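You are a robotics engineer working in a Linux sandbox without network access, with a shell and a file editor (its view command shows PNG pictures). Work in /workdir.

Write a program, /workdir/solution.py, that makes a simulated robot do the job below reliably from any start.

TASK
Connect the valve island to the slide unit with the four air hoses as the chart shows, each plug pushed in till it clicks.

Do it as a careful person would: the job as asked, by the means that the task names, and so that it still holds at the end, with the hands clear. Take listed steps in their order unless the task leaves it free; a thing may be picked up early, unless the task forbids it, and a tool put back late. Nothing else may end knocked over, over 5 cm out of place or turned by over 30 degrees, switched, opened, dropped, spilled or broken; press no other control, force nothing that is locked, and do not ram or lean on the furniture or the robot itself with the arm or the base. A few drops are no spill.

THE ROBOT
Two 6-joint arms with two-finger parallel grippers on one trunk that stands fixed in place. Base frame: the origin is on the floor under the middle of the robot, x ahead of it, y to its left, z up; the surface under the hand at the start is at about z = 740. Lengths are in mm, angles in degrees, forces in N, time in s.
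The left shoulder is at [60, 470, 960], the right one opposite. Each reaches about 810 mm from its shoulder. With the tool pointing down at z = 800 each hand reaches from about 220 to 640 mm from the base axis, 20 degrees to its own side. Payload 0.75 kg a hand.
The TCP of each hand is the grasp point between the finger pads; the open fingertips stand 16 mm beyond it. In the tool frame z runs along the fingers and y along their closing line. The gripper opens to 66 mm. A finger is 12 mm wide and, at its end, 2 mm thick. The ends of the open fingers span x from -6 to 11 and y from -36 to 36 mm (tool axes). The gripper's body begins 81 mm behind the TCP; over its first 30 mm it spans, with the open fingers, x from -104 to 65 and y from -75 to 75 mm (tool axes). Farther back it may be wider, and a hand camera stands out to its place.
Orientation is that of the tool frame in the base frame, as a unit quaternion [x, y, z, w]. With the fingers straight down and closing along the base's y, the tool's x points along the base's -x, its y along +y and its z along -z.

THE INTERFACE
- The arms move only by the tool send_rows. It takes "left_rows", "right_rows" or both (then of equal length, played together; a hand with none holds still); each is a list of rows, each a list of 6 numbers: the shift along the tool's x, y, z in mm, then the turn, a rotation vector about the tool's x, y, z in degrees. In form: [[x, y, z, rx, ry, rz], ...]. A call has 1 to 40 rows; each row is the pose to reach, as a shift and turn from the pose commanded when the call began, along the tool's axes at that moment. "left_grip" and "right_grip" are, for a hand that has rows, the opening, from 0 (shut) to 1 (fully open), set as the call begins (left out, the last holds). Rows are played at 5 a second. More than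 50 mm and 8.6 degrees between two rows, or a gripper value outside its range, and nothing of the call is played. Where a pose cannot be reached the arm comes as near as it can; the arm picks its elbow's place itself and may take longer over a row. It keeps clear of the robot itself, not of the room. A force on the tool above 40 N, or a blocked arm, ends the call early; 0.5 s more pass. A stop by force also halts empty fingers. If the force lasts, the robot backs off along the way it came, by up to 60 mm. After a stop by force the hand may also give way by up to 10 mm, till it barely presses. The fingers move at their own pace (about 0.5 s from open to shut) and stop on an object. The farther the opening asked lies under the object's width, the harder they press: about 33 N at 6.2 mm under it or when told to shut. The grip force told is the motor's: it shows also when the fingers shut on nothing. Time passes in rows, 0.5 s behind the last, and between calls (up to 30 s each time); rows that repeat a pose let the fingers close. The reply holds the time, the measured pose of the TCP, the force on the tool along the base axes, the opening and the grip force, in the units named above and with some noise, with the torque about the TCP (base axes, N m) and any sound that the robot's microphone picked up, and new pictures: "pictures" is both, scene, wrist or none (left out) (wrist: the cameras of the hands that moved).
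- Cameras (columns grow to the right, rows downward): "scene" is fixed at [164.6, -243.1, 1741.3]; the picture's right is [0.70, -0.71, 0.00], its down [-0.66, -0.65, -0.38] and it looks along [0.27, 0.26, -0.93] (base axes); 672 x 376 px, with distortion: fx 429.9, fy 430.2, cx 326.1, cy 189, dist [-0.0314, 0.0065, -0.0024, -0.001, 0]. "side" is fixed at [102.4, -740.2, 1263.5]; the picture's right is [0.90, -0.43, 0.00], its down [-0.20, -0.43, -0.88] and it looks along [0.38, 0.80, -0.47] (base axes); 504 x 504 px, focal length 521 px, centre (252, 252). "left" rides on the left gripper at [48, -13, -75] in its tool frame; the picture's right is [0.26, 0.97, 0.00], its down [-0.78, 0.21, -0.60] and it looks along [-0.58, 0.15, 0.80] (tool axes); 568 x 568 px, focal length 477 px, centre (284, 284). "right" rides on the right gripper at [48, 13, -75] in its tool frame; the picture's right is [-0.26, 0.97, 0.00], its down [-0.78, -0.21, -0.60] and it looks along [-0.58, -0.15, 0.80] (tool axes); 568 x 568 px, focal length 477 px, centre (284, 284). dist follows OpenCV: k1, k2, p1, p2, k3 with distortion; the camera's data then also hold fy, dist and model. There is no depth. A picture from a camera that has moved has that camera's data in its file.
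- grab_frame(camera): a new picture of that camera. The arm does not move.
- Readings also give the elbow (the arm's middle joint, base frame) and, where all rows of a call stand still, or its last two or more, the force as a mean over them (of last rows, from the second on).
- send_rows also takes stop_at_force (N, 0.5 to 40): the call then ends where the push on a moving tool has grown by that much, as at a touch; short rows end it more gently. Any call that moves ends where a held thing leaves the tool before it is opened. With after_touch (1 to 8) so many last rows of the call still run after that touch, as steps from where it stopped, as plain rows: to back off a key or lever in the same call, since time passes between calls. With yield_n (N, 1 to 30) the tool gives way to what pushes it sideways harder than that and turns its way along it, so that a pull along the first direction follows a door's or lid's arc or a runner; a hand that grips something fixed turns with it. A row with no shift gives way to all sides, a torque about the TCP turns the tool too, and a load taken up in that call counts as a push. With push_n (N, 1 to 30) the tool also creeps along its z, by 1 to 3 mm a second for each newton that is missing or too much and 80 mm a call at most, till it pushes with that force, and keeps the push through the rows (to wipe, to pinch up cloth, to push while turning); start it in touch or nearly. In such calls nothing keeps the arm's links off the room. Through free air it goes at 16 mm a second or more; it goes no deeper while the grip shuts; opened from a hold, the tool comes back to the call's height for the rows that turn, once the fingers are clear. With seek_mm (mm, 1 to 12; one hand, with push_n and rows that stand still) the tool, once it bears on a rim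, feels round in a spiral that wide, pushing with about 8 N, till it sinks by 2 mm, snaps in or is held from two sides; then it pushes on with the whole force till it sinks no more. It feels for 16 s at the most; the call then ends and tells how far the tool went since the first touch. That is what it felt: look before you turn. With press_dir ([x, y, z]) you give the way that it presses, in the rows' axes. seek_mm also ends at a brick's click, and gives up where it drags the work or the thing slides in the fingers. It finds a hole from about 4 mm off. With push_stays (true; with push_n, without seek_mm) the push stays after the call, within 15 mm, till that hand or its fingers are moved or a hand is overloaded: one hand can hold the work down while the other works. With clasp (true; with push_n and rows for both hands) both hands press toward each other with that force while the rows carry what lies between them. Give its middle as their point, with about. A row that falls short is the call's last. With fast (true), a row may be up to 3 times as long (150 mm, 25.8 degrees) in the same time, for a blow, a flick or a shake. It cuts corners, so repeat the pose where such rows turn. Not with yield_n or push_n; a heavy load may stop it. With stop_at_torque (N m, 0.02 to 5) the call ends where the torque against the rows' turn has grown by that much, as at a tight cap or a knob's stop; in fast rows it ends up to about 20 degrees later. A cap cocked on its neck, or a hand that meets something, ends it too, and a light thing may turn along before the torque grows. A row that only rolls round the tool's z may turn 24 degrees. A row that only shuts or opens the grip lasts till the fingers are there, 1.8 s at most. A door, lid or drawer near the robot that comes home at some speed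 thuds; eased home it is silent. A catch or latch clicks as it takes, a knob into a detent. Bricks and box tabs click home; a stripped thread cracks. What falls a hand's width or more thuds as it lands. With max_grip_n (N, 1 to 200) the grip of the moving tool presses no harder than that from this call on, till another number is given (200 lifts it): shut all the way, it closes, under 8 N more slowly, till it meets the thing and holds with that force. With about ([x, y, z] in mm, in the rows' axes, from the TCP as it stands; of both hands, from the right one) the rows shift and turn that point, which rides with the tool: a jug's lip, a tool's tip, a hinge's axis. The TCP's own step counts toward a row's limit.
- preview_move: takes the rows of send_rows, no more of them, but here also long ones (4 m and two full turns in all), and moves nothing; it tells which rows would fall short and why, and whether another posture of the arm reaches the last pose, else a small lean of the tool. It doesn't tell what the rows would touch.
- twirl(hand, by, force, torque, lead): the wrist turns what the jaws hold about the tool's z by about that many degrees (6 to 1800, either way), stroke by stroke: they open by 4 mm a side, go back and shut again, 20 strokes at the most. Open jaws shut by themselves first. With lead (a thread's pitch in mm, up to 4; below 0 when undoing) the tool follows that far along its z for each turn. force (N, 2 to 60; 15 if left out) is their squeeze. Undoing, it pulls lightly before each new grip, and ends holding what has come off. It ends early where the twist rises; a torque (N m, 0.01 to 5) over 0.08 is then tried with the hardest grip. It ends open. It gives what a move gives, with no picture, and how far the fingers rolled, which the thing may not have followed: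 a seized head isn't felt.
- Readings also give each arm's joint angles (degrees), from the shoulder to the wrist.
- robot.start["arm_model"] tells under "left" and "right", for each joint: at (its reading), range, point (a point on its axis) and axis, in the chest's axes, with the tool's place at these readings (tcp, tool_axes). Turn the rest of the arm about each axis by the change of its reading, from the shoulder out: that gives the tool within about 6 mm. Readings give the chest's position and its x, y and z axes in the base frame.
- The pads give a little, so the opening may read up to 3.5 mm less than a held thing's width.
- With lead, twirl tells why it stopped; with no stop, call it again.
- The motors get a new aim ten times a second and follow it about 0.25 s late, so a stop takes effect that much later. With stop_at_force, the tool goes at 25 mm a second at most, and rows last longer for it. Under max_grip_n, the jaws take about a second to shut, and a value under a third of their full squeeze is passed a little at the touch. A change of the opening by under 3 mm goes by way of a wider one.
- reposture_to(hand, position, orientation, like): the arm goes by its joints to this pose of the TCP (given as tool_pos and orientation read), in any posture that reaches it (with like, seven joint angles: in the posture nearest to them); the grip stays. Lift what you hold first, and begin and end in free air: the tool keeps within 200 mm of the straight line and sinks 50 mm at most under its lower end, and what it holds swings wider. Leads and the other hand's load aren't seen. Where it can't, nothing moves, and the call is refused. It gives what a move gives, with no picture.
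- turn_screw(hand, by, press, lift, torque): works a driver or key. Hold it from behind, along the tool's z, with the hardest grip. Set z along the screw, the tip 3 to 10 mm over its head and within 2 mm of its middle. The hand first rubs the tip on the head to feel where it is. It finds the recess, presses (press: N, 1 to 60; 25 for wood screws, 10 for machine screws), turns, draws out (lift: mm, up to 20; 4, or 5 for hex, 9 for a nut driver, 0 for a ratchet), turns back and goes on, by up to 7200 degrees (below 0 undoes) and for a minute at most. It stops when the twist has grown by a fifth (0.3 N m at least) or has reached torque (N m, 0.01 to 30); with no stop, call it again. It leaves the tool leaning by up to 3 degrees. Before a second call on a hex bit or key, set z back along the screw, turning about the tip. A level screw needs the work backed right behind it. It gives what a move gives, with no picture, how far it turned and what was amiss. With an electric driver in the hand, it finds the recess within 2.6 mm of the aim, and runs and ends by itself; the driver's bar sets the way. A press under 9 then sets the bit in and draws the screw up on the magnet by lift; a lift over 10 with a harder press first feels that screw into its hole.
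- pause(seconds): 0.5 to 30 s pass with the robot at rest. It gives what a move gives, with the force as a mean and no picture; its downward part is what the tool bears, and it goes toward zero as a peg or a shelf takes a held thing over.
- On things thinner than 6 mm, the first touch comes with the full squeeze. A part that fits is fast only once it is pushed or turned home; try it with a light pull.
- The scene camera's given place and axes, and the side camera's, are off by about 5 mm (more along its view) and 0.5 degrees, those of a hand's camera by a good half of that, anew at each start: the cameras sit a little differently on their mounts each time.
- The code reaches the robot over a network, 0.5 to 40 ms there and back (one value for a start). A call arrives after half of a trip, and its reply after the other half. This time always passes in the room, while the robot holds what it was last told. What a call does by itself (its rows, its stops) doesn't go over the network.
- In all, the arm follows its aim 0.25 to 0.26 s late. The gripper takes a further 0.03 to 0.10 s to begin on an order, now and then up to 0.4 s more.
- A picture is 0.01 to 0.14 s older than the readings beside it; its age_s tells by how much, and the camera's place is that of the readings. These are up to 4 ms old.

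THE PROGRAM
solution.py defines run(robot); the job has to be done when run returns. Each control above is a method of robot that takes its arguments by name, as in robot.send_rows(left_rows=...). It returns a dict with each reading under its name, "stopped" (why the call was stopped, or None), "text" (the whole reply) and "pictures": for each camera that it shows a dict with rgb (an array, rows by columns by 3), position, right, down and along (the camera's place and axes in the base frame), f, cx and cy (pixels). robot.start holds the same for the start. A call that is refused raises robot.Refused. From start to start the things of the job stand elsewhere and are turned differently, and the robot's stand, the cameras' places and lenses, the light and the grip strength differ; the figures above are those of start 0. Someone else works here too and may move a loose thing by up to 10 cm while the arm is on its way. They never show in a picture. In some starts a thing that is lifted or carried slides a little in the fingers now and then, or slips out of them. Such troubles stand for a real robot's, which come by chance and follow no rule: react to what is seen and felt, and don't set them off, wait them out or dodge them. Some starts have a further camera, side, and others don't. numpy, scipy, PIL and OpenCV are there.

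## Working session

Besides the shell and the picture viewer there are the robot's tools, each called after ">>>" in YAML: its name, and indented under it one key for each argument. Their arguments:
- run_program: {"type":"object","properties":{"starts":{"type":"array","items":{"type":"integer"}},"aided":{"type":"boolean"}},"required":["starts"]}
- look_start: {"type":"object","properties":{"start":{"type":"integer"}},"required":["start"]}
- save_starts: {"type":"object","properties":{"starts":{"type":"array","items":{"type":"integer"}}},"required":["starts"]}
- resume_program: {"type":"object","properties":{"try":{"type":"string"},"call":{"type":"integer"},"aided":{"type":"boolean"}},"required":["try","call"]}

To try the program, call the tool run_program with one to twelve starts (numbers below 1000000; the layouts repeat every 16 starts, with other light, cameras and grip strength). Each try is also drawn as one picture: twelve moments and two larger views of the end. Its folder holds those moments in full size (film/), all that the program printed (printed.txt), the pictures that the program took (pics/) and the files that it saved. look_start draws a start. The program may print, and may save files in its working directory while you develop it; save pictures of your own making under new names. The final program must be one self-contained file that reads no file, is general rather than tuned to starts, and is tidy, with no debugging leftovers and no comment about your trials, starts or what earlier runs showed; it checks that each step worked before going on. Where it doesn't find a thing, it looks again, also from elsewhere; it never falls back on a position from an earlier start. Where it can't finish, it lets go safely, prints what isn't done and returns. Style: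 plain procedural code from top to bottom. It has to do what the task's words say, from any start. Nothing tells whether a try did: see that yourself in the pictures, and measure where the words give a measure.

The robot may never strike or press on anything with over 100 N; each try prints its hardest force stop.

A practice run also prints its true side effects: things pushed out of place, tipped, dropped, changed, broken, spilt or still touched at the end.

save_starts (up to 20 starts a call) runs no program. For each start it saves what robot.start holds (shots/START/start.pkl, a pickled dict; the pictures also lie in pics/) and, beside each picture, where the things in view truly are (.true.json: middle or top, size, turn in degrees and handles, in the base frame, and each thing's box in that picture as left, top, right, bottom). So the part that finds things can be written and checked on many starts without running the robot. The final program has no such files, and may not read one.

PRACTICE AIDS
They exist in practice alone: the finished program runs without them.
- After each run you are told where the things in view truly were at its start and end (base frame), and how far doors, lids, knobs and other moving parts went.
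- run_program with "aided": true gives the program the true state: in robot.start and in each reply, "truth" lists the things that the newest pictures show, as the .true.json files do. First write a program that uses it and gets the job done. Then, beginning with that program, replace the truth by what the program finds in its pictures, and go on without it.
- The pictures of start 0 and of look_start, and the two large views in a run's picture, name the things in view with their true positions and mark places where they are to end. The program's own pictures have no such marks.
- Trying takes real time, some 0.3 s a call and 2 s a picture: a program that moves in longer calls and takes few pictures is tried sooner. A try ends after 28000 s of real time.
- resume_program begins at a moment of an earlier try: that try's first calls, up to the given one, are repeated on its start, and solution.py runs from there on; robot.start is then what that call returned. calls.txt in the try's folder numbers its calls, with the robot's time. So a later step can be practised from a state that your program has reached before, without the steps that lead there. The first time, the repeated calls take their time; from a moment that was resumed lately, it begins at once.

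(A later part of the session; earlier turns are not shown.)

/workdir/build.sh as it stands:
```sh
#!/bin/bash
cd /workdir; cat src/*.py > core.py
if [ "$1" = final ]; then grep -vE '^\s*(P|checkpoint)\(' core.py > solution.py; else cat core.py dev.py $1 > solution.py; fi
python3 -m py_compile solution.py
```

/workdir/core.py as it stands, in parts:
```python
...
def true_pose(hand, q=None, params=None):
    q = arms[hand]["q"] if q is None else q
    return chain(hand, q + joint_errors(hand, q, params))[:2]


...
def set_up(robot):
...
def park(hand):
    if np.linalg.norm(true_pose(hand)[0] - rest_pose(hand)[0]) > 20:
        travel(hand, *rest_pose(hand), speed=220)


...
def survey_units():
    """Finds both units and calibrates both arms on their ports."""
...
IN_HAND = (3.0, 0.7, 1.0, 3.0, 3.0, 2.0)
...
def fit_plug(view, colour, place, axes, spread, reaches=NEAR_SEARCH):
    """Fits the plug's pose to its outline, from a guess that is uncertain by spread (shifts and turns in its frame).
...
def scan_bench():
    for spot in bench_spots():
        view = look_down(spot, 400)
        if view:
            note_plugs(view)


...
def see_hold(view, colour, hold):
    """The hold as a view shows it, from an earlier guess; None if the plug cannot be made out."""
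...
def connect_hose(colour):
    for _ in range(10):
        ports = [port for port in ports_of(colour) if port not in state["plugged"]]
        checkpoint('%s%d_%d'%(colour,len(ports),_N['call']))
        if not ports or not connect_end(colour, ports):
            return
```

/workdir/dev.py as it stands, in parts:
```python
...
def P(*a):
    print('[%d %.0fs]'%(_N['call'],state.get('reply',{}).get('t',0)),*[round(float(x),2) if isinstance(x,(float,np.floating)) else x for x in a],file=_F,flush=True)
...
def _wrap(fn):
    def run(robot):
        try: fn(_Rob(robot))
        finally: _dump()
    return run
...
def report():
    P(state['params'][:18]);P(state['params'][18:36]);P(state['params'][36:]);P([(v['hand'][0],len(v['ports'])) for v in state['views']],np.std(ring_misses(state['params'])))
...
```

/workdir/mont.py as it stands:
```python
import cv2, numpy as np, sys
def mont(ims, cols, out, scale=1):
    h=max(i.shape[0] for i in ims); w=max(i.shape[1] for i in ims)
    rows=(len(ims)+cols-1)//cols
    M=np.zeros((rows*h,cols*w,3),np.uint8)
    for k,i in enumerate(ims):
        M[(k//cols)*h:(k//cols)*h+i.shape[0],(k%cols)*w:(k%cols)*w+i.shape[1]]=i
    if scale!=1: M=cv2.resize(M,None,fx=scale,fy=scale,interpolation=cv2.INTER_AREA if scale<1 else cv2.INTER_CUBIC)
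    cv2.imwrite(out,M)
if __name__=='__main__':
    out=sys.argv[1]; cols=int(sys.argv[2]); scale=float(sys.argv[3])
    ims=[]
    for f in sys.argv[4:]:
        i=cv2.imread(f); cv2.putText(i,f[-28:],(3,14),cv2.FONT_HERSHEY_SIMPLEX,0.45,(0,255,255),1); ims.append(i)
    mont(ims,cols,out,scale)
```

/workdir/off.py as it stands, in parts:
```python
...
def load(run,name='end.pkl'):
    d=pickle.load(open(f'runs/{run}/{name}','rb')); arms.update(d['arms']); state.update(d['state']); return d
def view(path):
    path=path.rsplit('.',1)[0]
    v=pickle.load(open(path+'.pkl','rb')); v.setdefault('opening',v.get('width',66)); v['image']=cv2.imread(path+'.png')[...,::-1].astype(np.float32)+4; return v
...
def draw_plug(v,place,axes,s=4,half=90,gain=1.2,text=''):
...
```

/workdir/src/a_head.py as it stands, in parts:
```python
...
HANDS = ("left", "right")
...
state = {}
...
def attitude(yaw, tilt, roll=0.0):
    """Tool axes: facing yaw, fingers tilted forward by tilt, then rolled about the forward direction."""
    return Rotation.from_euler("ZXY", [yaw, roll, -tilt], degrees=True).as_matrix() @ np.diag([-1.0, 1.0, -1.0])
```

```bash
cd /workdir && cut -c1-260 runs/016_start32/out.txt
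```

```text
[33 121s] CHECKPOINT green2_33 33
[35 126s] locate green [328.47 274.13 745.42] 0035_l [(array([329.44, 274.75, 745.39]), 90, np.float64(1.0))]
[35 126s] PLAN green 3 True {'hand': 'left', 'tilt': 25, 'twist': 0, 'roll': 0, 'opening': 21.0, 'merit': np.float64(5.300000000000001)}
[36 132s] hover 0036_l [-0.06  0.17 -0.71] 5.68 [-0.5  -3.2  -0.27] 1.0
[37 134s] hover 0037_l [-0.07  0.28 -0.45] 5.22 [ 0.08 -1.28  0.11] 0.97
[38 136s]  down 3.0 0.39 0.6
[39 137s]  down 0.5 0.5 4.0
[40 139s]  down -1.5 2.4 9.8
[40 139s] landed [0.16 0.91 0.9 ] height 0.88
[42 143s]  hold 0042_l [-0.63  0.15 16.53] tilt 25.8 skew 0.49 tip [-23.14   0.36  27.4 ] w 13.6 [0.65, 0.66, 0.7, 0.68]
[42 143s] gripped 13.6 [ 1.02  0.1  13.71]
[44 150s]  hold 0044_l [-0.38  0.13 16.59] tilt 24.63 skew 0.51 tip [-23.11   0.35  27.01] w 13.6 [0.7, 0.53]
[45 152s]  hold 0045_l [-0.08  0.16 16.45] tilt 23.36 skew 0.11 tip [-23.03   0.21  26.36] w 13.6 [0.76, 0.5]
[45 152s]  hole 3 [-0.   -0.13  0.39] roll -10.0
[51 163s]  peck [0. 0.] [-2.32  0.18  0.12] [ 2.39  0.47 -0.58] [ 4.03  0.36 -1.11] [ 5.    0.3  -1.31] [-6.1  6.   1.4]
[52 165s]  push 3 [ 8.05  0.11 -1.34] [-6.   3.5  1.6] 13.6
[53 166s]  push 6 [10.08 -0.1  -1.24] [-8.4  2.4  2.4] 13.6
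[54 168s]  push 9 [12.8  -0.2  -1.38] [-10.9   1.8   1.3] 13.6
[55 168s] TEXT ['heard: snap']
[55 170s]  push 12 [14.74 -0.37 -1.59] [-16.8   3.4   1.5] 13.6
[56 172s]  push 15 [14.77 -0.39 -1.86] [-21.1   7.3   1.5] 13.6
[57 173s]  relaxed [14.36  0.35 -1.94] [-1.2  1.1 -2.8]
[57 173s] SEATED 3 left attempt 0 met [ 0.33 -0.23]
[59 177s] CHECKPOINT green1_59 59
[61 184s] locate green [ 322.73 -317.05  745.41] 0061_r [(array([ 325.17, -371.73,  745.39]), -91, np.float64(1.0))]
[61 184s] PLAN green 5 True {'hand': 'right', 'tilt': 30, 'twist': 0, 'roll': 0, 'opening': 21.0, 'merit': np.float64(5.366666666666666)}
[62 189s] hover 0062_r [-0.12 -0.28 -0.25] 6.13 [ 0.04 -2.07  0.27] 1.0
[63 191s] hover 0063_r [0.25 0.14 0.02] 6.14 [-0.29  0.43  0.09] 1.0
[64 193s]  down 3.0 0.02 1.4
[65 195s]  down 0.5 0.31 -0.2
[66 196s]  down -1.5 1.78 10.3
[66 196s] landed [-0.1  -0.29  0.28] height 0.29
[68 200s]  hold 0068_r [-1.77 -0.48 15.5 ] tilt 30.7 skew -1.25 tip [-23.25  -1.02  28.26] w 13.5 [0.61, 0.63, 0.73, 0.66]
[68 200s] gripped 13.5 [ 0.37  0.5  13.14]
[70 207s]  hold 0070_r [-4.08 -0.19 16.54] tilt 36.53 skew -4.02 tip [-24.09  -1.94  31.42] w 11.7 [0.57, 0.68, 0.51, 0.68, 0.54, 0.63, 0.5, 0.76]
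[71 209s]  hold 0071_r [-3.28 -0.27 16.38] tilt 33.4 skew -3.03 tip [-24.11  -1.59  30.14] w 11.7 [0.54, 0.74]
[71 209s]  hole 5 [ 0.    0.21 -0.65] roll 0.0
[77 221s]  peck [0. 0.] [-3.04  0.42 -0.05] [ 0.84 -0.28 -0.64] [4.3  0.4  0.04] [ 4.78  1.3  -1.55] [-5.  -2.8  0. ]
[79 225s]  hold 0079_r [-3.05 -0.48 16.75] tilt 31.06 skew -2.25 tip [-24.45  -1.47  29.65] w 11.7 [0.43, 0.71]
[86 237s]  peck [0. 1.] [-2.21 -1.06  1.46] [ 0.77 -0.1   0.51] [ 3.92 -1.63  0.01] [ 4.84 -1.16 -0.6 ] [-3.4 -2.4  1.7]
[87 239s]  push 3 [ 4.98 -0.33 -1.96] [-7.4 -2.4  1.8] 11.7
[88 241s]  push 6 [ 5.27 -0.41 -2.03] [-9.9  0.4 -0.1] 11.7
[89 242s]  push 9 [ 5.94 -1.45 -2.1 ] [-10.9   0.6  -6.5] 11.7
[90 244s]  push 12 [10.69 -2.03 -1.42] [-6.5  3.1 -4.7] 11.7
[91 246s]  push 15 [13.39 -2.05 -1.92] [-13.8   1.9  -2.6] 11.7
[92 246s] TEXT ['heard: snap']
[92 247s]  push 18 [16.92 -2.02 -1.8 ] [-11.6   1.4  -5. ] 11.7
[93 249s]  push 21 [17.71 -1.86 -1.82] [-18.8  -1.3  -0.6] 11.7
[94 251s]  relaxed [17.51 -1.2  -1.26] [ 4.1  3.1 -2.8]
[94 251s] SEATED 5 right attempt 1 met [-0.58  0.98]
[96 255s] CHECKPOINT green0_96 96
```

View /workdir/runs/016_start32/film.png

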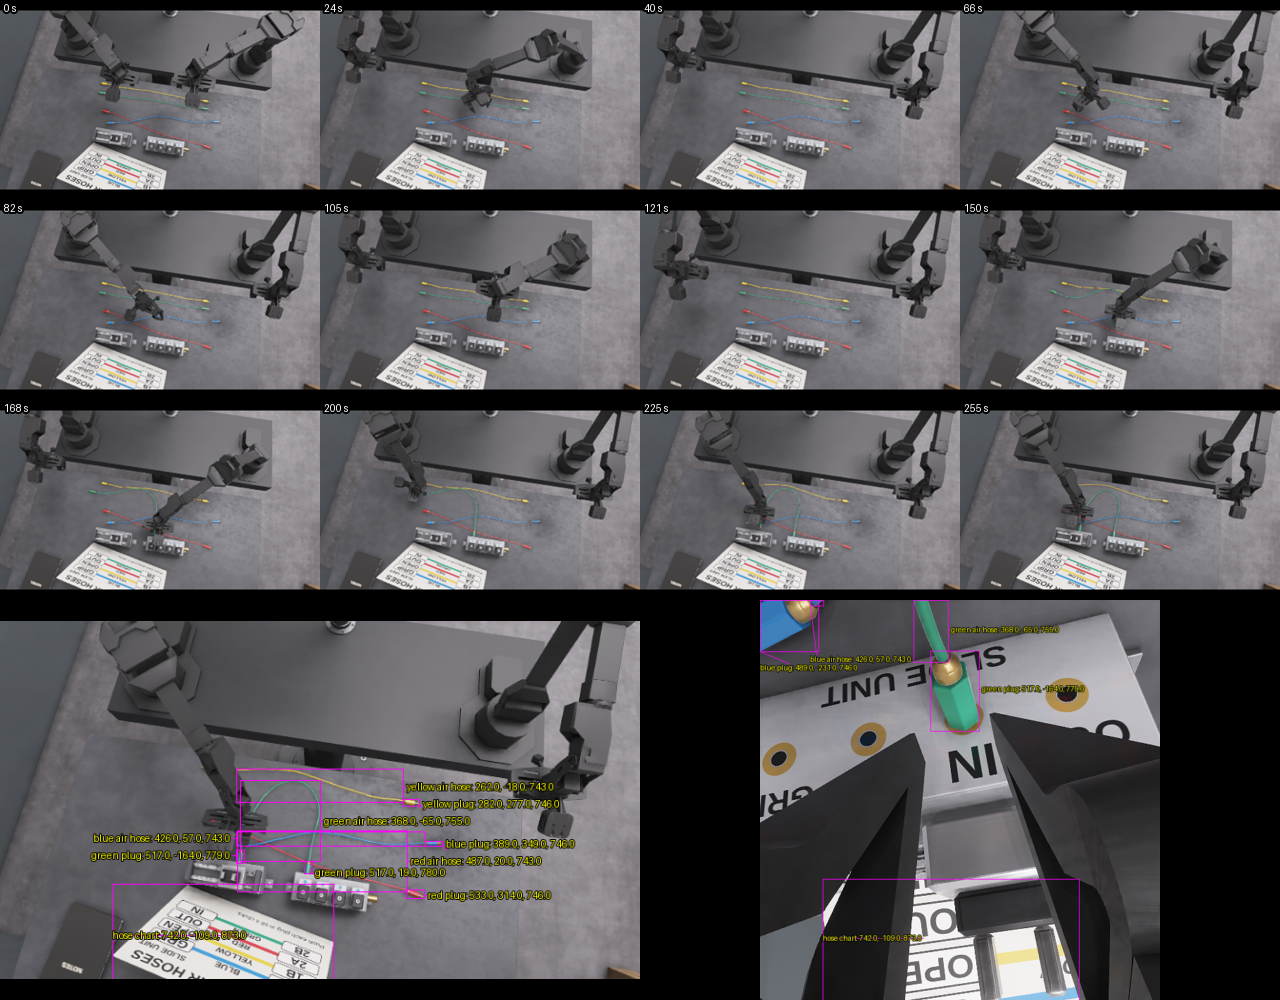

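```bash
cd /workdir && cat > t22.py <<'E'
from off import *
core.P=lambda *a:print(*a)
load('016_start32'); ims=[]
for n,t in (('0042_l',25),('0045_l',25),('0068_r',30),('0070_r',30),('0071_r',30),('0079_r',30)):
    v=view(f'runs/016_start32/snap/{n}.png'); v['name']=n
    p,R=true_pose(v['hand'],v['q'])
    h=see_hold(v,'green',(np.array([0,0,13.3]),attitude(0,t).T))
    pl,ax,q=fit_plug(v,'green',p+R@h[0],R@h[1],IN_HAND,(2,2))
    ims.append(draw_plug(v,pl,ax,s=2,half=110,gain=1.5,text=n))
mont(ims,3,'v/m.png')
E
python3 t22.py
```

```text
 hold 0042_l [ 3.27 -0.89 11.74] tilt 25.712842458488296 skew 0.5997102504959743 tip [-19.26  -0.63  22.59] w 13.6 [0.68, 0.66, 0.65, 0.5, 0.51, 0.71]
 hold 0045_l [-0.93 -0.49 14.56] tilt 34.678129373906586 skew 3.434931283554984 tip [-21.43   1.01  28.78] w 13.6 [0.62, 0.5, 0.62, 0.37, 0.59, 0.5, 0.68, 0.5, 0.26, 0.39]
 hold 0068_r [-1.97 -0.52 15.79] tilt 30.771005057377497 skew -1.489380659706328 tip [-23.44  -1.17  28.58] w 13.5 [0.66, 0.66, 0.73, 0.66]
 hold 0070_r [-3.1   0.01 15.38] tilt 35.86733281561178 skew -3.7748940399987294 tip [-23.29  -1.64  30.03] w 11.7 [0.54, 0.58, 0.54, 0.61, 0.53, 0.63, 0.42, 0.74]
 hold 0071_r [-1.47 -0.15 15.19] tilt 28.687393461191586 skew -1.6208709102492895 tip [-23.39  -0.86  27.19] w 11.7 [0.51, 0.68, 0.51, 0.74]
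 hold 0079_r [-2.91  0.05 15.16] tilt 35.683537009378306 skew -3.7441403565415383 tip [-23.15  -1.59  29.74] w 11.7 [0.43, 0.61, 0.49, 0.61, 0.42, 0.66, 0.38, 0.74]
```

View /workdir/v/m.png

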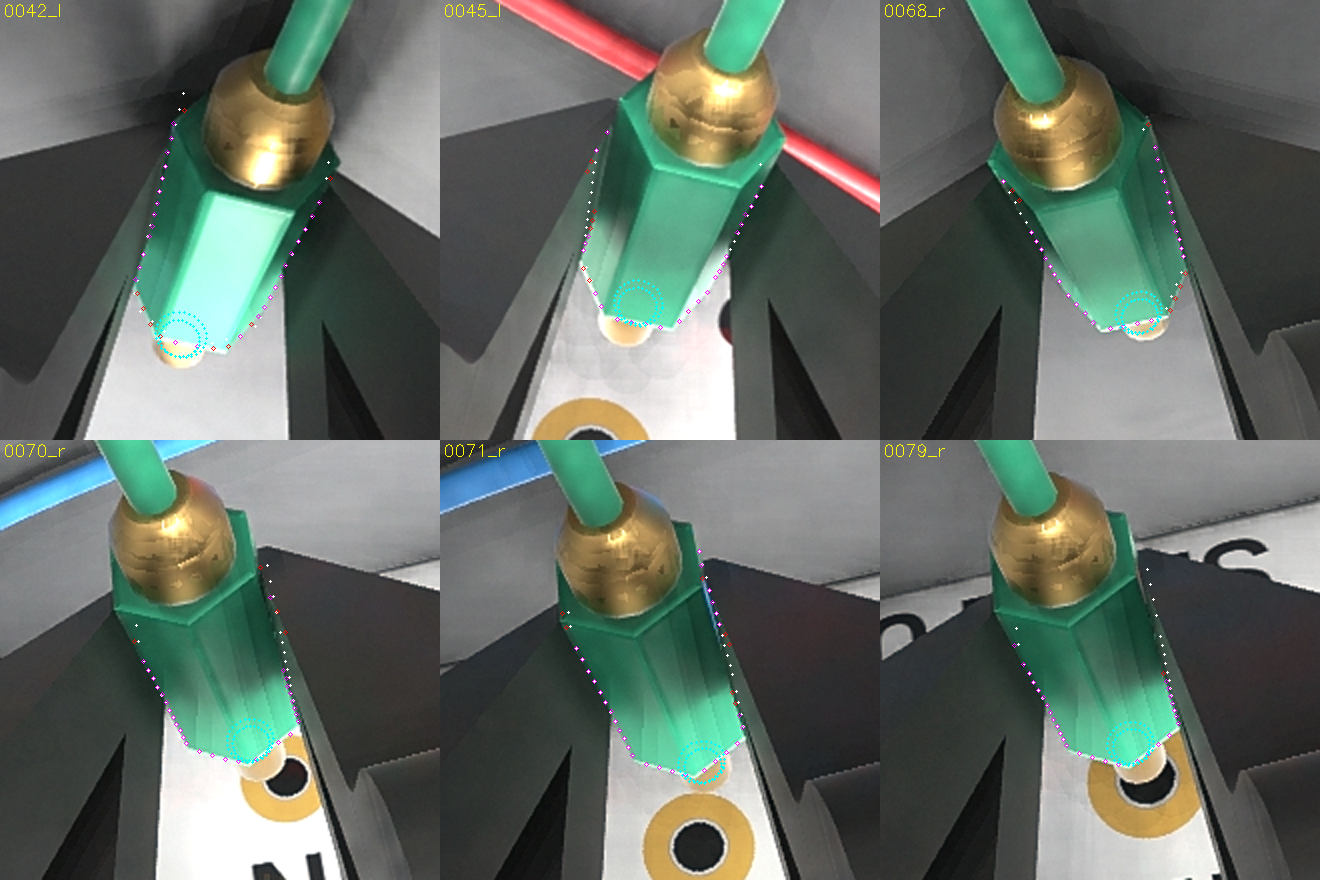

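```bash
cd /workdir && sed -i 's/^IN_HAND = .*/IN_HAND = (3.0, 0.5, 0.25, 3.0, 1.5, 2.0)/' src/e_plug.py && cat > exp10.py <<'E'
def _exp(robot):
    set_up(robot)
    P(survey_units()); report()
    scan_bench()
    for colour in ('green','red','yellow','blue'):
        connect_hose(colour)
    P('END',state['plugged'])
    for h in HANDS: park(h)
run=_wrap(_exp)
E
./build.sh exp10.py
```

```text
(no output)
```

>>> run_program:
  starts: [48,49,50,52]
  aided: true

```text
start 48: the program ran to its end; ended at 665 s after 285 calls; force stops 0; side effects: none; picture: runs/017_start48/film.png
truly, at the start (base frame, mm): blue air hose middle [426.0, 57.0, 743.0]; blue plug middle [389.0, 349.0, 746.0], turned -172.0 degrees; blue plug middle [489.0, -231.0, 746.0], turned -153.0 degrees; yellow air hose middle [276.0, -18.0, 743.0]; yellow plug middle [282.0, 279.0, 746.0], turned 175.0 degrees; yellow plug middle [271.0, -316.0, 746.0], turned 175.0 degrees; red air hose middle [487.0, 20.0, 743.0]; red plug middle [533.0, 314.0, 746.0], turned 166.0 degrees; red plug middle [428.0, -271.0, 746.0], turned 171.0 degrees; green air hose middle [327.0, -20.0, 743.0]; green plug middle [326.0, 277.0, 746.0], turned 176.0 degrees; green plug middle [328.0, -317.0, 746.0], turned 177.0 degrees
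truly, at the end (base frame, mm): blue air hose middle [423.0, 14.0, 750.0]; blue plug middle [517.0, 151.0, 780.0], turned -55.0 degrees; blue plug middle [498.0, -227.0, 746.0], turned -176.0 degrees; yellow air hose middle [379.0, -47.0, 756.0]; yellow plug middle [517.0, 107.0, 779.0], turned -29.0 degrees; yellow plug middle [516.0, -207.0, 779.0], turned -92.0 degrees; red air hose middle [470.0, -11.0, 756.0]; red plug middle [517.0, 63.0, 780.0], turned -35.0 degrees; red plug middle [517.0, -119.0, 780.0], turned -90.0 degrees; green air hose middle [385.0, -30.0, 755.0]; green plug middle [517.0, 19.0, 780.0], turned -87.0 degrees; green plug middle [517.0, -163.0, 780.0], turned 179.0 degrees

start 49: the program ran to its end; ended at 749 s after 303 calls; force stops 0; side effects: none; picture: runs/017_start49/film.png
truly, at the start (base frame, mm): blue air hose middle [425.0, 15.0, 743.0]; blue plug middle [399.0, 308.0, 746.0], turned 180.0 degrees; blue plug middle [478.0, -275.0, 746.0], turned -172.0 degrees; yellow air hose middle [281.0, -116.0, 743.0]; yellow plug middle [269.0, 181.0, 746.0], turned 178.0 degrees; yellow plug middle [294.0, -413.0, 746.0], turned 179.0 degrees; red air hose middle [362.0, -7.0, 743.0]; red plug middle [316.0, 287.0, 746.0], turned -172.0 degrees; red plug middle [407.0, -301.0, 746.0], turned -149.0 degrees; green air hose middle [408.0, -160.0, 743.0]; green plug middle [457.0, 132.0, 746.0], turned 174.0 degrees; green plug middle [358.0, -454.0, 746.0], turned 170.0 degrees
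truly, at the end (base frame, mm): blue air hose middle [378.0, -55.0, 750.0]; blue plug middle [517.0, 101.0, 780.0], turned -97.0 degrees; blue plug middle [489.0, -274.0, 746.0], turned -132.0 degrees; yellow air hose middle [379.0, -98.0, 758.0]; yellow plug middle [517.0, 57.0, 780.0], turned -87.0 degrees; yellow plug middle [517.0, -257.0, 780.0], turned -108.0 degrees; red air hose middle [368.0, -88.0, 755.0]; red plug middle [517.0, 13.0, 780.0], turned -88.0 degrees; red plug middle [517.0, -169.0, 780.0], turned -92.0 degrees; green air hose middle [429.0, -178.0, 754.0]; green plug middle [517.0, -31.0, 780.0], turned 78.0 degrees; green plug middle [517.0, -213.0, 780.0], turned -91.0 degrees

start 50: the program ran to its end; ended at 863 s after 346 calls; force stops 0; side effects: none; picture: runs/017_start50/film.png
truly, at the start (base frame, mm): blue air hose middle [429.0, -75.0, 743.0]; blue plug middle [486.0, 217.0, 746.0], turned 159.0 degrees; blue plug middle [373.0, -367.0, 746.0], turned 160.0 degrees; yellow air hose middle [290.0, -91.0, 743.0]; yellow plug middle [317.0, 206.0, 746.0], turned 171.0 degrees; yellow plug middle [264.0, -387.0, 746.0], turned 171.0 degrees; red air hose middle [419.0, -218.0, 743.0]; red plug middle [501.0, 66.0, 746.0], turned 149.0 degrees; red plug middle [372.0, -511.0, 746.0], turned 168.0 degrees; green air hose middle [347.0, -216.0, 743.0]; green plug middle [387.0, 79.0, 746.0], turned 168.0 degrees; green plug middle [308.0, -511.0, 746.0], turned 169.0 degrees
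truly, at the end (base frame, mm): blue air hose middle [403.0, -199.0, 753.0]; blue plug middle [517.0, 1.0, 780.0], turned -87.0 degrees; blue plug middle [517.0, -401.0, 779.0], turned -92.0 degrees; yellow air hose middle [379.0, -199.0, 760.0]; yellow plug middle [517.0, -43.0, 780.0], turned -86.0 degrees; yellow plug middle [517.0, -357.0, 780.0], turned -90.0 degrees; red air hose middle [368.0, -188.0, 755.0]; red plug middle [517.0, -87.0, 780.0], turned 89.0 degrees; red plug middle [517.0, -269.0, 780.0], turned 110.0 degrees; green air hose middle [367.0, -218.0, 755.0]; green plug middle [517.0, -131.0, 780.0], turned -52.0 degrees; green plug middle [517.0, -313.0, 780.0], turned -148.0 degrees

start 52: the program ran to its end; ended at 1061 s after 432 calls; force stops 0; side effects: none; picture: runs/017_start52/film.png
truly, at the start (base frame, mm): blue air hose middle [516.0, -81.0, 743.0]; blue plug middle [483.0, 215.0, 746.0], turned -171.0 degrees; blue plug middle [548.0, -377.0, 746.0], turned -176.0 degrees; yellow air hose middle [337.0, -27.0, 743.0]; yellow plug middle [320.0, 270.0, 746.0], turned 179.0 degrees; yellow plug middle [354.0, -324.0, 746.0], turned 180.0 degrees; red air hose middle [543.0, -182.0, 743.0]; red plug middle [509.0, 113.0, 747.0], turned -82.0 degrees; red plug middle [582.0, -477.0, 746.0], turned -178.0 degrees; green air hose middle [488.0, -44.0, 743.0]; green plug middle [546.0, 245.0, 746.0], turned 170.0 degrees; green plug middle [452.0, -336.0, 746.0], turned 172.0 degrees
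truly, at the end (base frame, mm): blue air hose middle [507.0, -129.0, 754.0]; blue plug middle [567.0, 51.0, 780.0], turned -88.0 degrees; blue plug middle [567.0, -351.0, 780.0], turned -90.0 degrees; yellow air hose middle [430.0, -147.0, 756.0]; yellow plug middle [567.0, 7.0, 780.0], turned -86.0 degrees; yellow plug middle [567.0, -307.0, 780.0], turned -114.0 degrees; red air hose middle [427.0, -87.0, 755.0]; red plug middle [567.0, -37.0, 780.0], turned 88.0 degrees; red plug middle [567.0, -219.0, 780.0], turned -149.0 degrees; green air hose middle [506.0, -124.0, 757.0]; green plug middle [567.0, -81.0, 780.0], turned -88.0 degrees; green plug middle [567.0, -263.0, 780.0], turned 175.0 degrees
```

```bash
cd /workdir; for s in 48 49; do echo == $s; grep -n -A16 "CHECKPOINT blue1" runs/017_start$s/out.txt | cut -c1-230 | head -22; done; for s in 48 49 50 52; do echo == $s; grep -E "SEATED|STOPPED|put down|pop|END" runs/017_start$s/out.txt | cut -c1-150; done
```

```text
== 48
187:[274 632s] CHECKPOINT blue1_274 274
188-[276 640s] locate blue [ 483.83 -234.48  745.11] 0276_r [(array([ 493.41, -228.17,  745.08]), -94, np.float64(0.95))]
189-[276 640s] PLAN blue 7 False None
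190:[276 640s] CHECKPOINT blue1_276 276
191-[277 642s] locate blue [ 493.41 -228.17  745.08] 0277_r [(array([ 493.82, -228.29,  745.11]), -94, np.float64(0.95))]
192-[277 642s] PLAN blue 7 False None
193:[277 642s] CHECKPOINT blue1_277 277
194-[278 645s] locate blue [ 493.82 -228.29  745.11] 0278_r [(array([ 493.24, -228.18,  745.11]), -93, np.float64(0.92))]
195-[278 645s] PLAN blue 7 False None
196:[278 645s] CHECKPOINT blue1_278 278
197-[279 647s] locate blue [ 493.24 -228.18  745.11] 0279_r [(array([ 493.52, -228.24,  745.11]), -94, np.float64(0.89))]
198-[279 647s] PLAN blue 7 False None
199:[279 647s] CHECKPOINT blue1_279 279
200-[280 650s] locate blue [ 493.52 -228.24  745.11] 0280_r [(array([ 493.57, -228.27,  745.11]), -94, np.float64(0.92))]
201-[280 650s] PLAN blue 7 False None
202:[280 650s] CHECKPOINT blue1_280 280
203-[281 652s] locate blue [ 493.57 -228.27  745.11] 0281_r [(array([ 493.56, -228.5 ,  745.1 ]), -94, np.float64(0.87))]
204-[281 652s] PLAN blue 7 False None
205:[281 652s] CHECKPOINT blue1_281 281
206-[282 655s] locate blue [ 493.56 -228.5   745.1 ] 0282_r [(array([ 493.33, -228.24,  745.09]), -93, np.float64(0.92))]
207-[282 655s] PLAN blue 7 False None
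208:[282 655s] CHECKPOINT blue1_282 282
== 49
197:[268 638s] CHECKPOINT blue1_268 268
198-[270 645s] locate blue [ 478.23 -268.15  748.47] 0270_r []
199-[271 648s] locate blue [ 356.82 -237.01  741.96] 0271_r []
200-[272 650s] locate blue [ 356.82 -357.01  741.96] 0272_r []
201-[274 657s] locate blue [356.82 -97.01 741.96] 0274_l []
202-[276 664s] locate blue [ 356.82 -477.01  741.96] 0276_r []
203-[278 671s] locate blue [356.82  62.99 741.96] 0278_l []
204-[279 673s] locate blue [356.82 182.99 741.96] 0279_l []
205-[280 676s] locate blue [356.82 302.99 741.96] 0280_l []
206-[282 682s] locate blue [ 466.82 -237.01  741.96] 0282_r []
207-[283 685s] locate blue [ 466.82 -357.01  741.96] 0283_r []
208-[285 692s] locate blue [466.82 -97.01 741.96] 0285_l []
209-[287 700s] locate blue [ 466.82 -477.01  741.96] 0287_r []
210-[289 707s] locate blue [466.82  62.99 741.96] 0289_l []
211-[290 709s] locate blue [466.82 182.99 741.96] 0290_l []
212-[291 712s] locate blue [466.82 302.99 741.96] 0291_l []
213-[293 719s] locate blue [ 266.82 -237.01  741.96] 0293_r []
== 48
[66 187s] SEATED 3 left attempt 1 met [0.13 0.07]
[93 248s] SEATED 5 right attempt 0 met [ 1.26 -1.16]
[119 307s] SEATED 2 left attempt 0 met [-0.3   0.06]
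[146 367s] SEATED 4 right attempt 0 met [ 0.54 -1.15]
[217 506s] SEATED 1 left attempt 5 met [ 0.32 -1.55]
[246 568s] SEATED 6 right attempt 0 met [-0.13 -0.1 ]
[272 628s] SEATED 0 left attempt 0 met [-0.44 -0.14]
[284 660s] END {3: 'green', 5: 'green', 2: 'red', 4: 'red', 1: 'yellow', 6: 'yellow', 0: 'blue'}
== 49
[67 202s] SEATED 3 left attempt 1 met [-0.04 -0.73]
[94 263s] SEATED 5 right attempt 0 met [-0.28 -0.49]
[127 334s] SEATED 2 left attempt 1 met [-0.26 -0.74]
[156 395s] SEATED 4 right attempt 0 met [-0.11 -1.49]
[201 487s] SEATED 1 left attempt 2 met [-0.26  0.68]
[214 518s] put down [ 296.82 -340.24  748.46] -80.59
[239 574s] SEATED 6 right attempt 0 met [-0.15 -0.15]
[266 634s] SEATED 0 left attempt 0 met [-0.07 -0.5 ]
[302 746s] END {3: 'green', 5: 'green', 2: 'red', 4: 'red', 1: 'yellow', 6: 'yellow', 0: 'blue'}
== 50
[59 197s] SEATED 3 right attempt 0 met [ 1.11 -0.15]
[104 291s] SEATED 5 right attempt 1 met [ 0.33 -0.38]
[148 387s] SEATED 2 right attempt 2 met [-0.12  0.45]
[172 442s] SEATED 4 right attempt 0 met [-0.22  0.03]
[198 500s] SEATED 1 left attempt 0 met [ 0.06 -0.59]
[225 566s] SEATED 6 right attempt 0 met [-0.09  0.14]
[269 657s] SEATED 0 left attempt 1 met [-0.35  0.68]
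[284 706s] put down [ 420.18 -346.44  744.5 ] -22.58
[299 749s] put down [ 420.18 -398.49  744.5 ] -29.7
[315 793s] put down [ 420.18 -346.03  744.5 ] -0.24
[343 855s] SEATED 7 right attempt 0 met [ 0.1  -0.07]
[345 859s] END {3: 'green', 5: 'green', 2: 'red', 4: 'red', 1: 'yellow', 6: 'yellow', 0: 'blue', 7: 'blue'}
== 52
[44 151s] put down [436.98 122.94 746.18] 79.62
[57 182s] put down [376.98 127.31 746.18] 125.13
[71 212s] put down [376.98 117.15 746.18] 130.23
[84 241s] put down [376.98 109.64 746.18] 139.39
[97 269s] put down [376.98 101.87 746.18] 143.99
[110 296s] put down [376.98  96.41 746.18] 148.76
[123 324s] put down [346.98  94.08 746.18] 153.4
[138 367s] put down [466.98 -86.3  746.18] 1.13
[164 430s] SEATED 3 right attempt 0 met [0.27 0.04]
[190 485s] SEATED 5 right attempt 0 met [-0.02 -0.45]
[202 516s] put down [466.98 106.98 746.18] 95.93
[240 621s] put down [466.98  61.68 746.18] 98.44
[283 718s] SEATED 2 right attempt 2 met [0.07 1.54]
[309 776s] SEATED 4 right attempt 0 met [ 0.33 -0.34]
[335 834s] SEATED 1 left attempt 0 met [ 0.58 -1.08]
[361 891s] SEATED 6 right attempt 0 met [-0.02  0.02]
[387 950s] SEATED 0 left attempt 0 met [-0.07 -0.16]
[402 988s] put down [ 466.98 -365.76  746.18] -92.1
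[429 1054s] SEATED 7 right attempt 0 met [ 0.28 -0.43]
[431 1057s] END {3: 'green', 5: 'green', 2: 'red', 4: 'red', 1: 'yellow', 6: 'yellow', 0: 'blue', 7: 'blue'}
```

View /workdir/runs/017_start48/film.png

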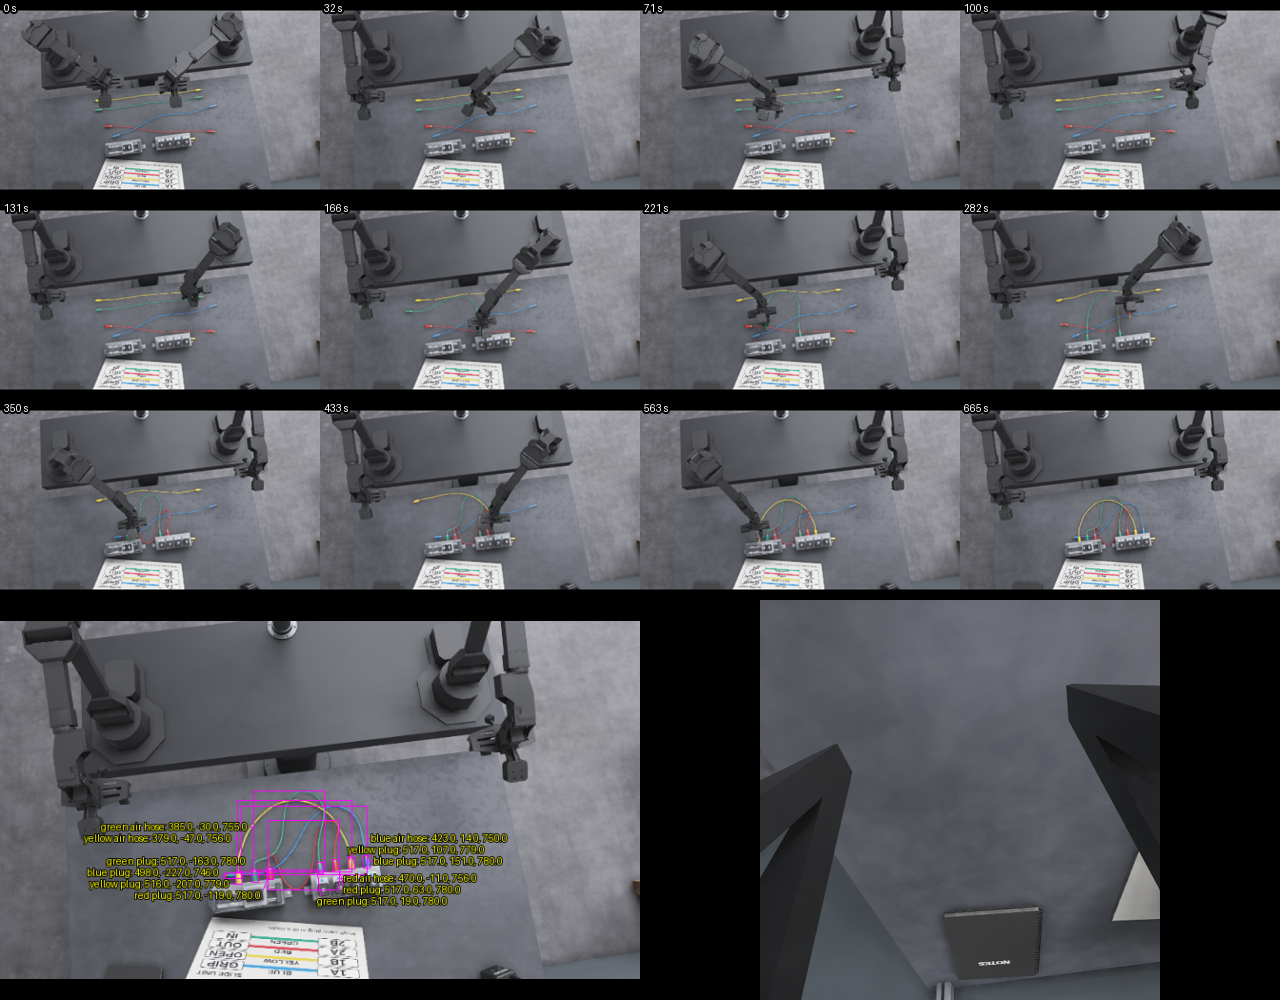

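```bash
cd /workdir && grep -E "locate|PLAN|put down|gripped" runs/017_start52/out.txt | sed 's/np.float64//g; s/array//g' | cut -c1-200 | head -26; echo; sed -n '/CHECKPOINT blue1/,$p' runs/017_start50/out.txt | grep -E "locate|PLAN|put down|gripped|hold"| sed 's/np.float64//g; s/array//g' | cut -c1-200 | head -16; ls -l --time-style=full-iso runs/017_start*/film.png runs/017_start48/snap/0003* | cut -c30-
```

```text
[35 130s] locate green [547.41 237.92 746.18] 0035_l [(([547.11, 237.74, 746.09]), 81, (1.0))]
[35 130s] PLAN green 3 False {'hand': 'left', 'tilt': 20, 'twist': 0, 'roll': 0, 'opening': 21.0, 'merit': (2.4916651285955496)}
[42 146s] gripped 13.5 [-0.61  1.07 12.72]
[44 151s] put down [436.98 122.94 746.18] 79.62
[48 162s] locate green [436.87 123.97 746.18] 0048_l [(([428.61, 141.11, 746.05]), 125, (1.0))]
[48 162s] PLAN green 3 False {'hand': 'left', 'tilt': 20, 'twist': 180, 'roll': 0, 'opening': 21.0, 'merit': (2.121724814401049)}
[55 177s] gripped 13.6 [ 0.48  0.18 11.1 ]
[57 182s] put down [376.98 127.31 746.18] 125.13
[61 192s] locate green [377.82 127.76 746.18] 0061_l [(([377.49, 129.46, 746.08]), 130, (1.0))]
[61 192s] PLAN green 3 False {'hand': 'left', 'tilt': 20, 'twist': 180, 'roll': 0, 'opening': 21.0, 'merit': 2.44}
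[69 208s] gripped 13.6 [ 0.12 -0.26 10.79]
[71 212s] put down [376.98 117.15 746.18] 130.23
[75 222s] locate green [377.34 115.93 746.18] 0075_l [(([377.18, 118.87, 746.06]), 139, (1.0))]
[75 222s] PLAN green 3 False {'hand': 'left', 'tilt': 20, 'twist': 180, 'roll': 0, 'opening': 21.0, 'merit': 2.44}
[82 237s] gripped 13.6 [ 0.04 -0.34 11.28]
[84 241s] put down [376.98 109.64 746.18] 139.39
[88 250s] locate green [378.09 109.05 746.18] 0088_l [(([377.38, 111.65, 746.08]), 145, (1.0))]
[88 250s] PLAN green 3 False {'hand': 'left', 'tilt': 20, 'twist': 180, 'roll': 0, 'opening': 21.0, 'merit': 2.44}
[95 264s] gripped 13.4 [ 0.14  0.31 10.7 ]
[97 269s] put down [376.98 101.87 746.18] 143.99
[101 278s] locate green [378.25 101.32 746.18] 0101_l [(([375.58, 105.55, 746.08]), 149, (1.0))]
[101 278s] PLAN green 3 False {'hand': 'left', 'tilt': 20, 'twist': 180, 'roll': 0, 'opening': 21.0, 'merit': 2.44}
[108 292s] gripped 13.6 [ 0.74  0.63 12.08]
[110 296s] put down [376.98  96.41 746.18] 148.76
[114 305s] locate green [377.86  96.06 746.18] 0114_l [(([376.38, 100.41, 746.1 ]), 153, (1.0))]
[114 305s] PLAN green 3 False {'hand': 'left', 'tilt': 20, 'twist': 180, 'roll': 0, 'opening': 21.0, 'merit': (2.3981831963313227)}

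[273 668s] locate blue [ 376.79 -362.63  744.52] 0273_r [(([ 366.93, -427.61,  744.4 ]), -111, (1.0))]
[273 668s] PLAN blue 7 True {'hand': 'right', 'tilt': 25, 'twist': 0, 'roll': 0, 'opening': 21.0, 'merit': (4.851668355497339)}
[280 685s]  hold 0280_r [ 0.2   0.56 12.44] tilt 25.76 skew 0.38 tip [-22.31   0.72  23.31] w 13.6 [0.53, 0.39, 0.53, 0.45, 0.55, 0.29, 0.45, 0.43, 0.45, 0.42]
[280 685s] gripped 13.6 [-0.8  -1.09 12.91]
[282 695s]  hold 0282_r [-0.08  1.34 12.69] tilt 37.58 skew 1.58 tip [-19.88   2.03  27.94] w 13.5 [0.35, 0.32, 0.38, 0.26, 0.37, 0.34, 0.47, 0.47, 0.29, 0.24]
[284 706s] put down [ 420.18 -346.44  744.5 ] -22.58
[288 717s] locate blue [ 419.87 -347.99  744.5 ] 0288_r [(([ 427.43, -351.84,  744.48]), 2, (0.97))]
[288 717s] PLAN blue 7 True {'hand': 'right', 'tilt': 20, 'twist': 0, 'roll': -10, 'opening': 21.0, 'merit': (4.1385471328889105)}
[295 732s]  hold 0295_r [ 0.28  0.49 14.39] tilt 22.75 skew -0.88 tip [-22.77   0.11  24.06] w 13.6 [0.53, 0.47, 0.5, 0.37, 0.16, 0.37, 0.45, 0.5, 0.34, 0.34]
[295 732s] gripped 13.6 [ 2.13 -1.59 13.55]
[298 742s]  hold 0298_r [-0.04  0.95 14.61] tilt 34.75 skew 1.98 tip [-20.56   1.81  28.85] w 13.6 [0.37, 0.34, 0.27, 0.32, 0.34, 0.24, 0.45, 0.42, 0.37, 0.29]
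[299 749s] put down [ 420.18 -398.49  744.5 ] -29.7
[303 759s] locate blue [ 420.32 -398.81  744.5 ] 0303_r [(([ 419.33, -399.91,  744.46]), -19, (1.0))]
[303 759s] PLAN blue 7 True {'hand': 'right', 'tilt': 25, 'twist': 0, 'roll': -10, 'opening': 21.0, 'merit': (4.351668355497339)}
[310 774s]  hold 0310_r [ 0.41  0.54 14.85] tilt 28.17 skew -0.57 tip [-21.62   0.3   26.65] w 13.2 [0.66, 0.45, 0.61, 0.42, 0.53, 0.42, 0.39, 0.63, 0.42, 0.47]
[310 774s] gripped 13.2 [ 1.08 -1.79 14.36]
083 1970-01-01 00:00:00.000000000 +0000 runs/017_start48/film.png
831 1970-01-01 00:00:00.000000000 +0000 runs/017_start49/film.png
814 1970-01-01 00:00:00.000000000 +0000 runs/017_start50/film.png
877 1970-01-01 00:00:00.000000000 +0000 runs/017_start52/film.pngls: cannot access 'runs/017_start48/snap/0003*': No such file or directory
```

```bash
cd /workdir && python3 - <<'E'
import re,cv2,glob
from mont import mont
ims=[]
for s in (48,49,50,52):
    L=open(f'runs/017_start{s}/out.txt').read().split('\n'); last=None; seen=set()
    for i,l in enumerate(L):
        m=re.search(r'hold (\d+_.)',l)
        if m: last=m.group(1)
        m=re.search(r' hole (\d)',l)
        if m and m.group(1) not in seen:
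            seen.add(m.group(1)); im=cv2.imread(f'runs/017_start{s}/snap/{last}.png'); c=270 if last[-1]=='r' else 298
            im=im[110:380,c-80:c+80].copy(); cv2.putText(im,f'{s} {last}',(2,12),0,0.45,(0,255,255),1); ims.append(im)
mont(ims,10,'v/m.png')
E
```

```text
(no output)
```

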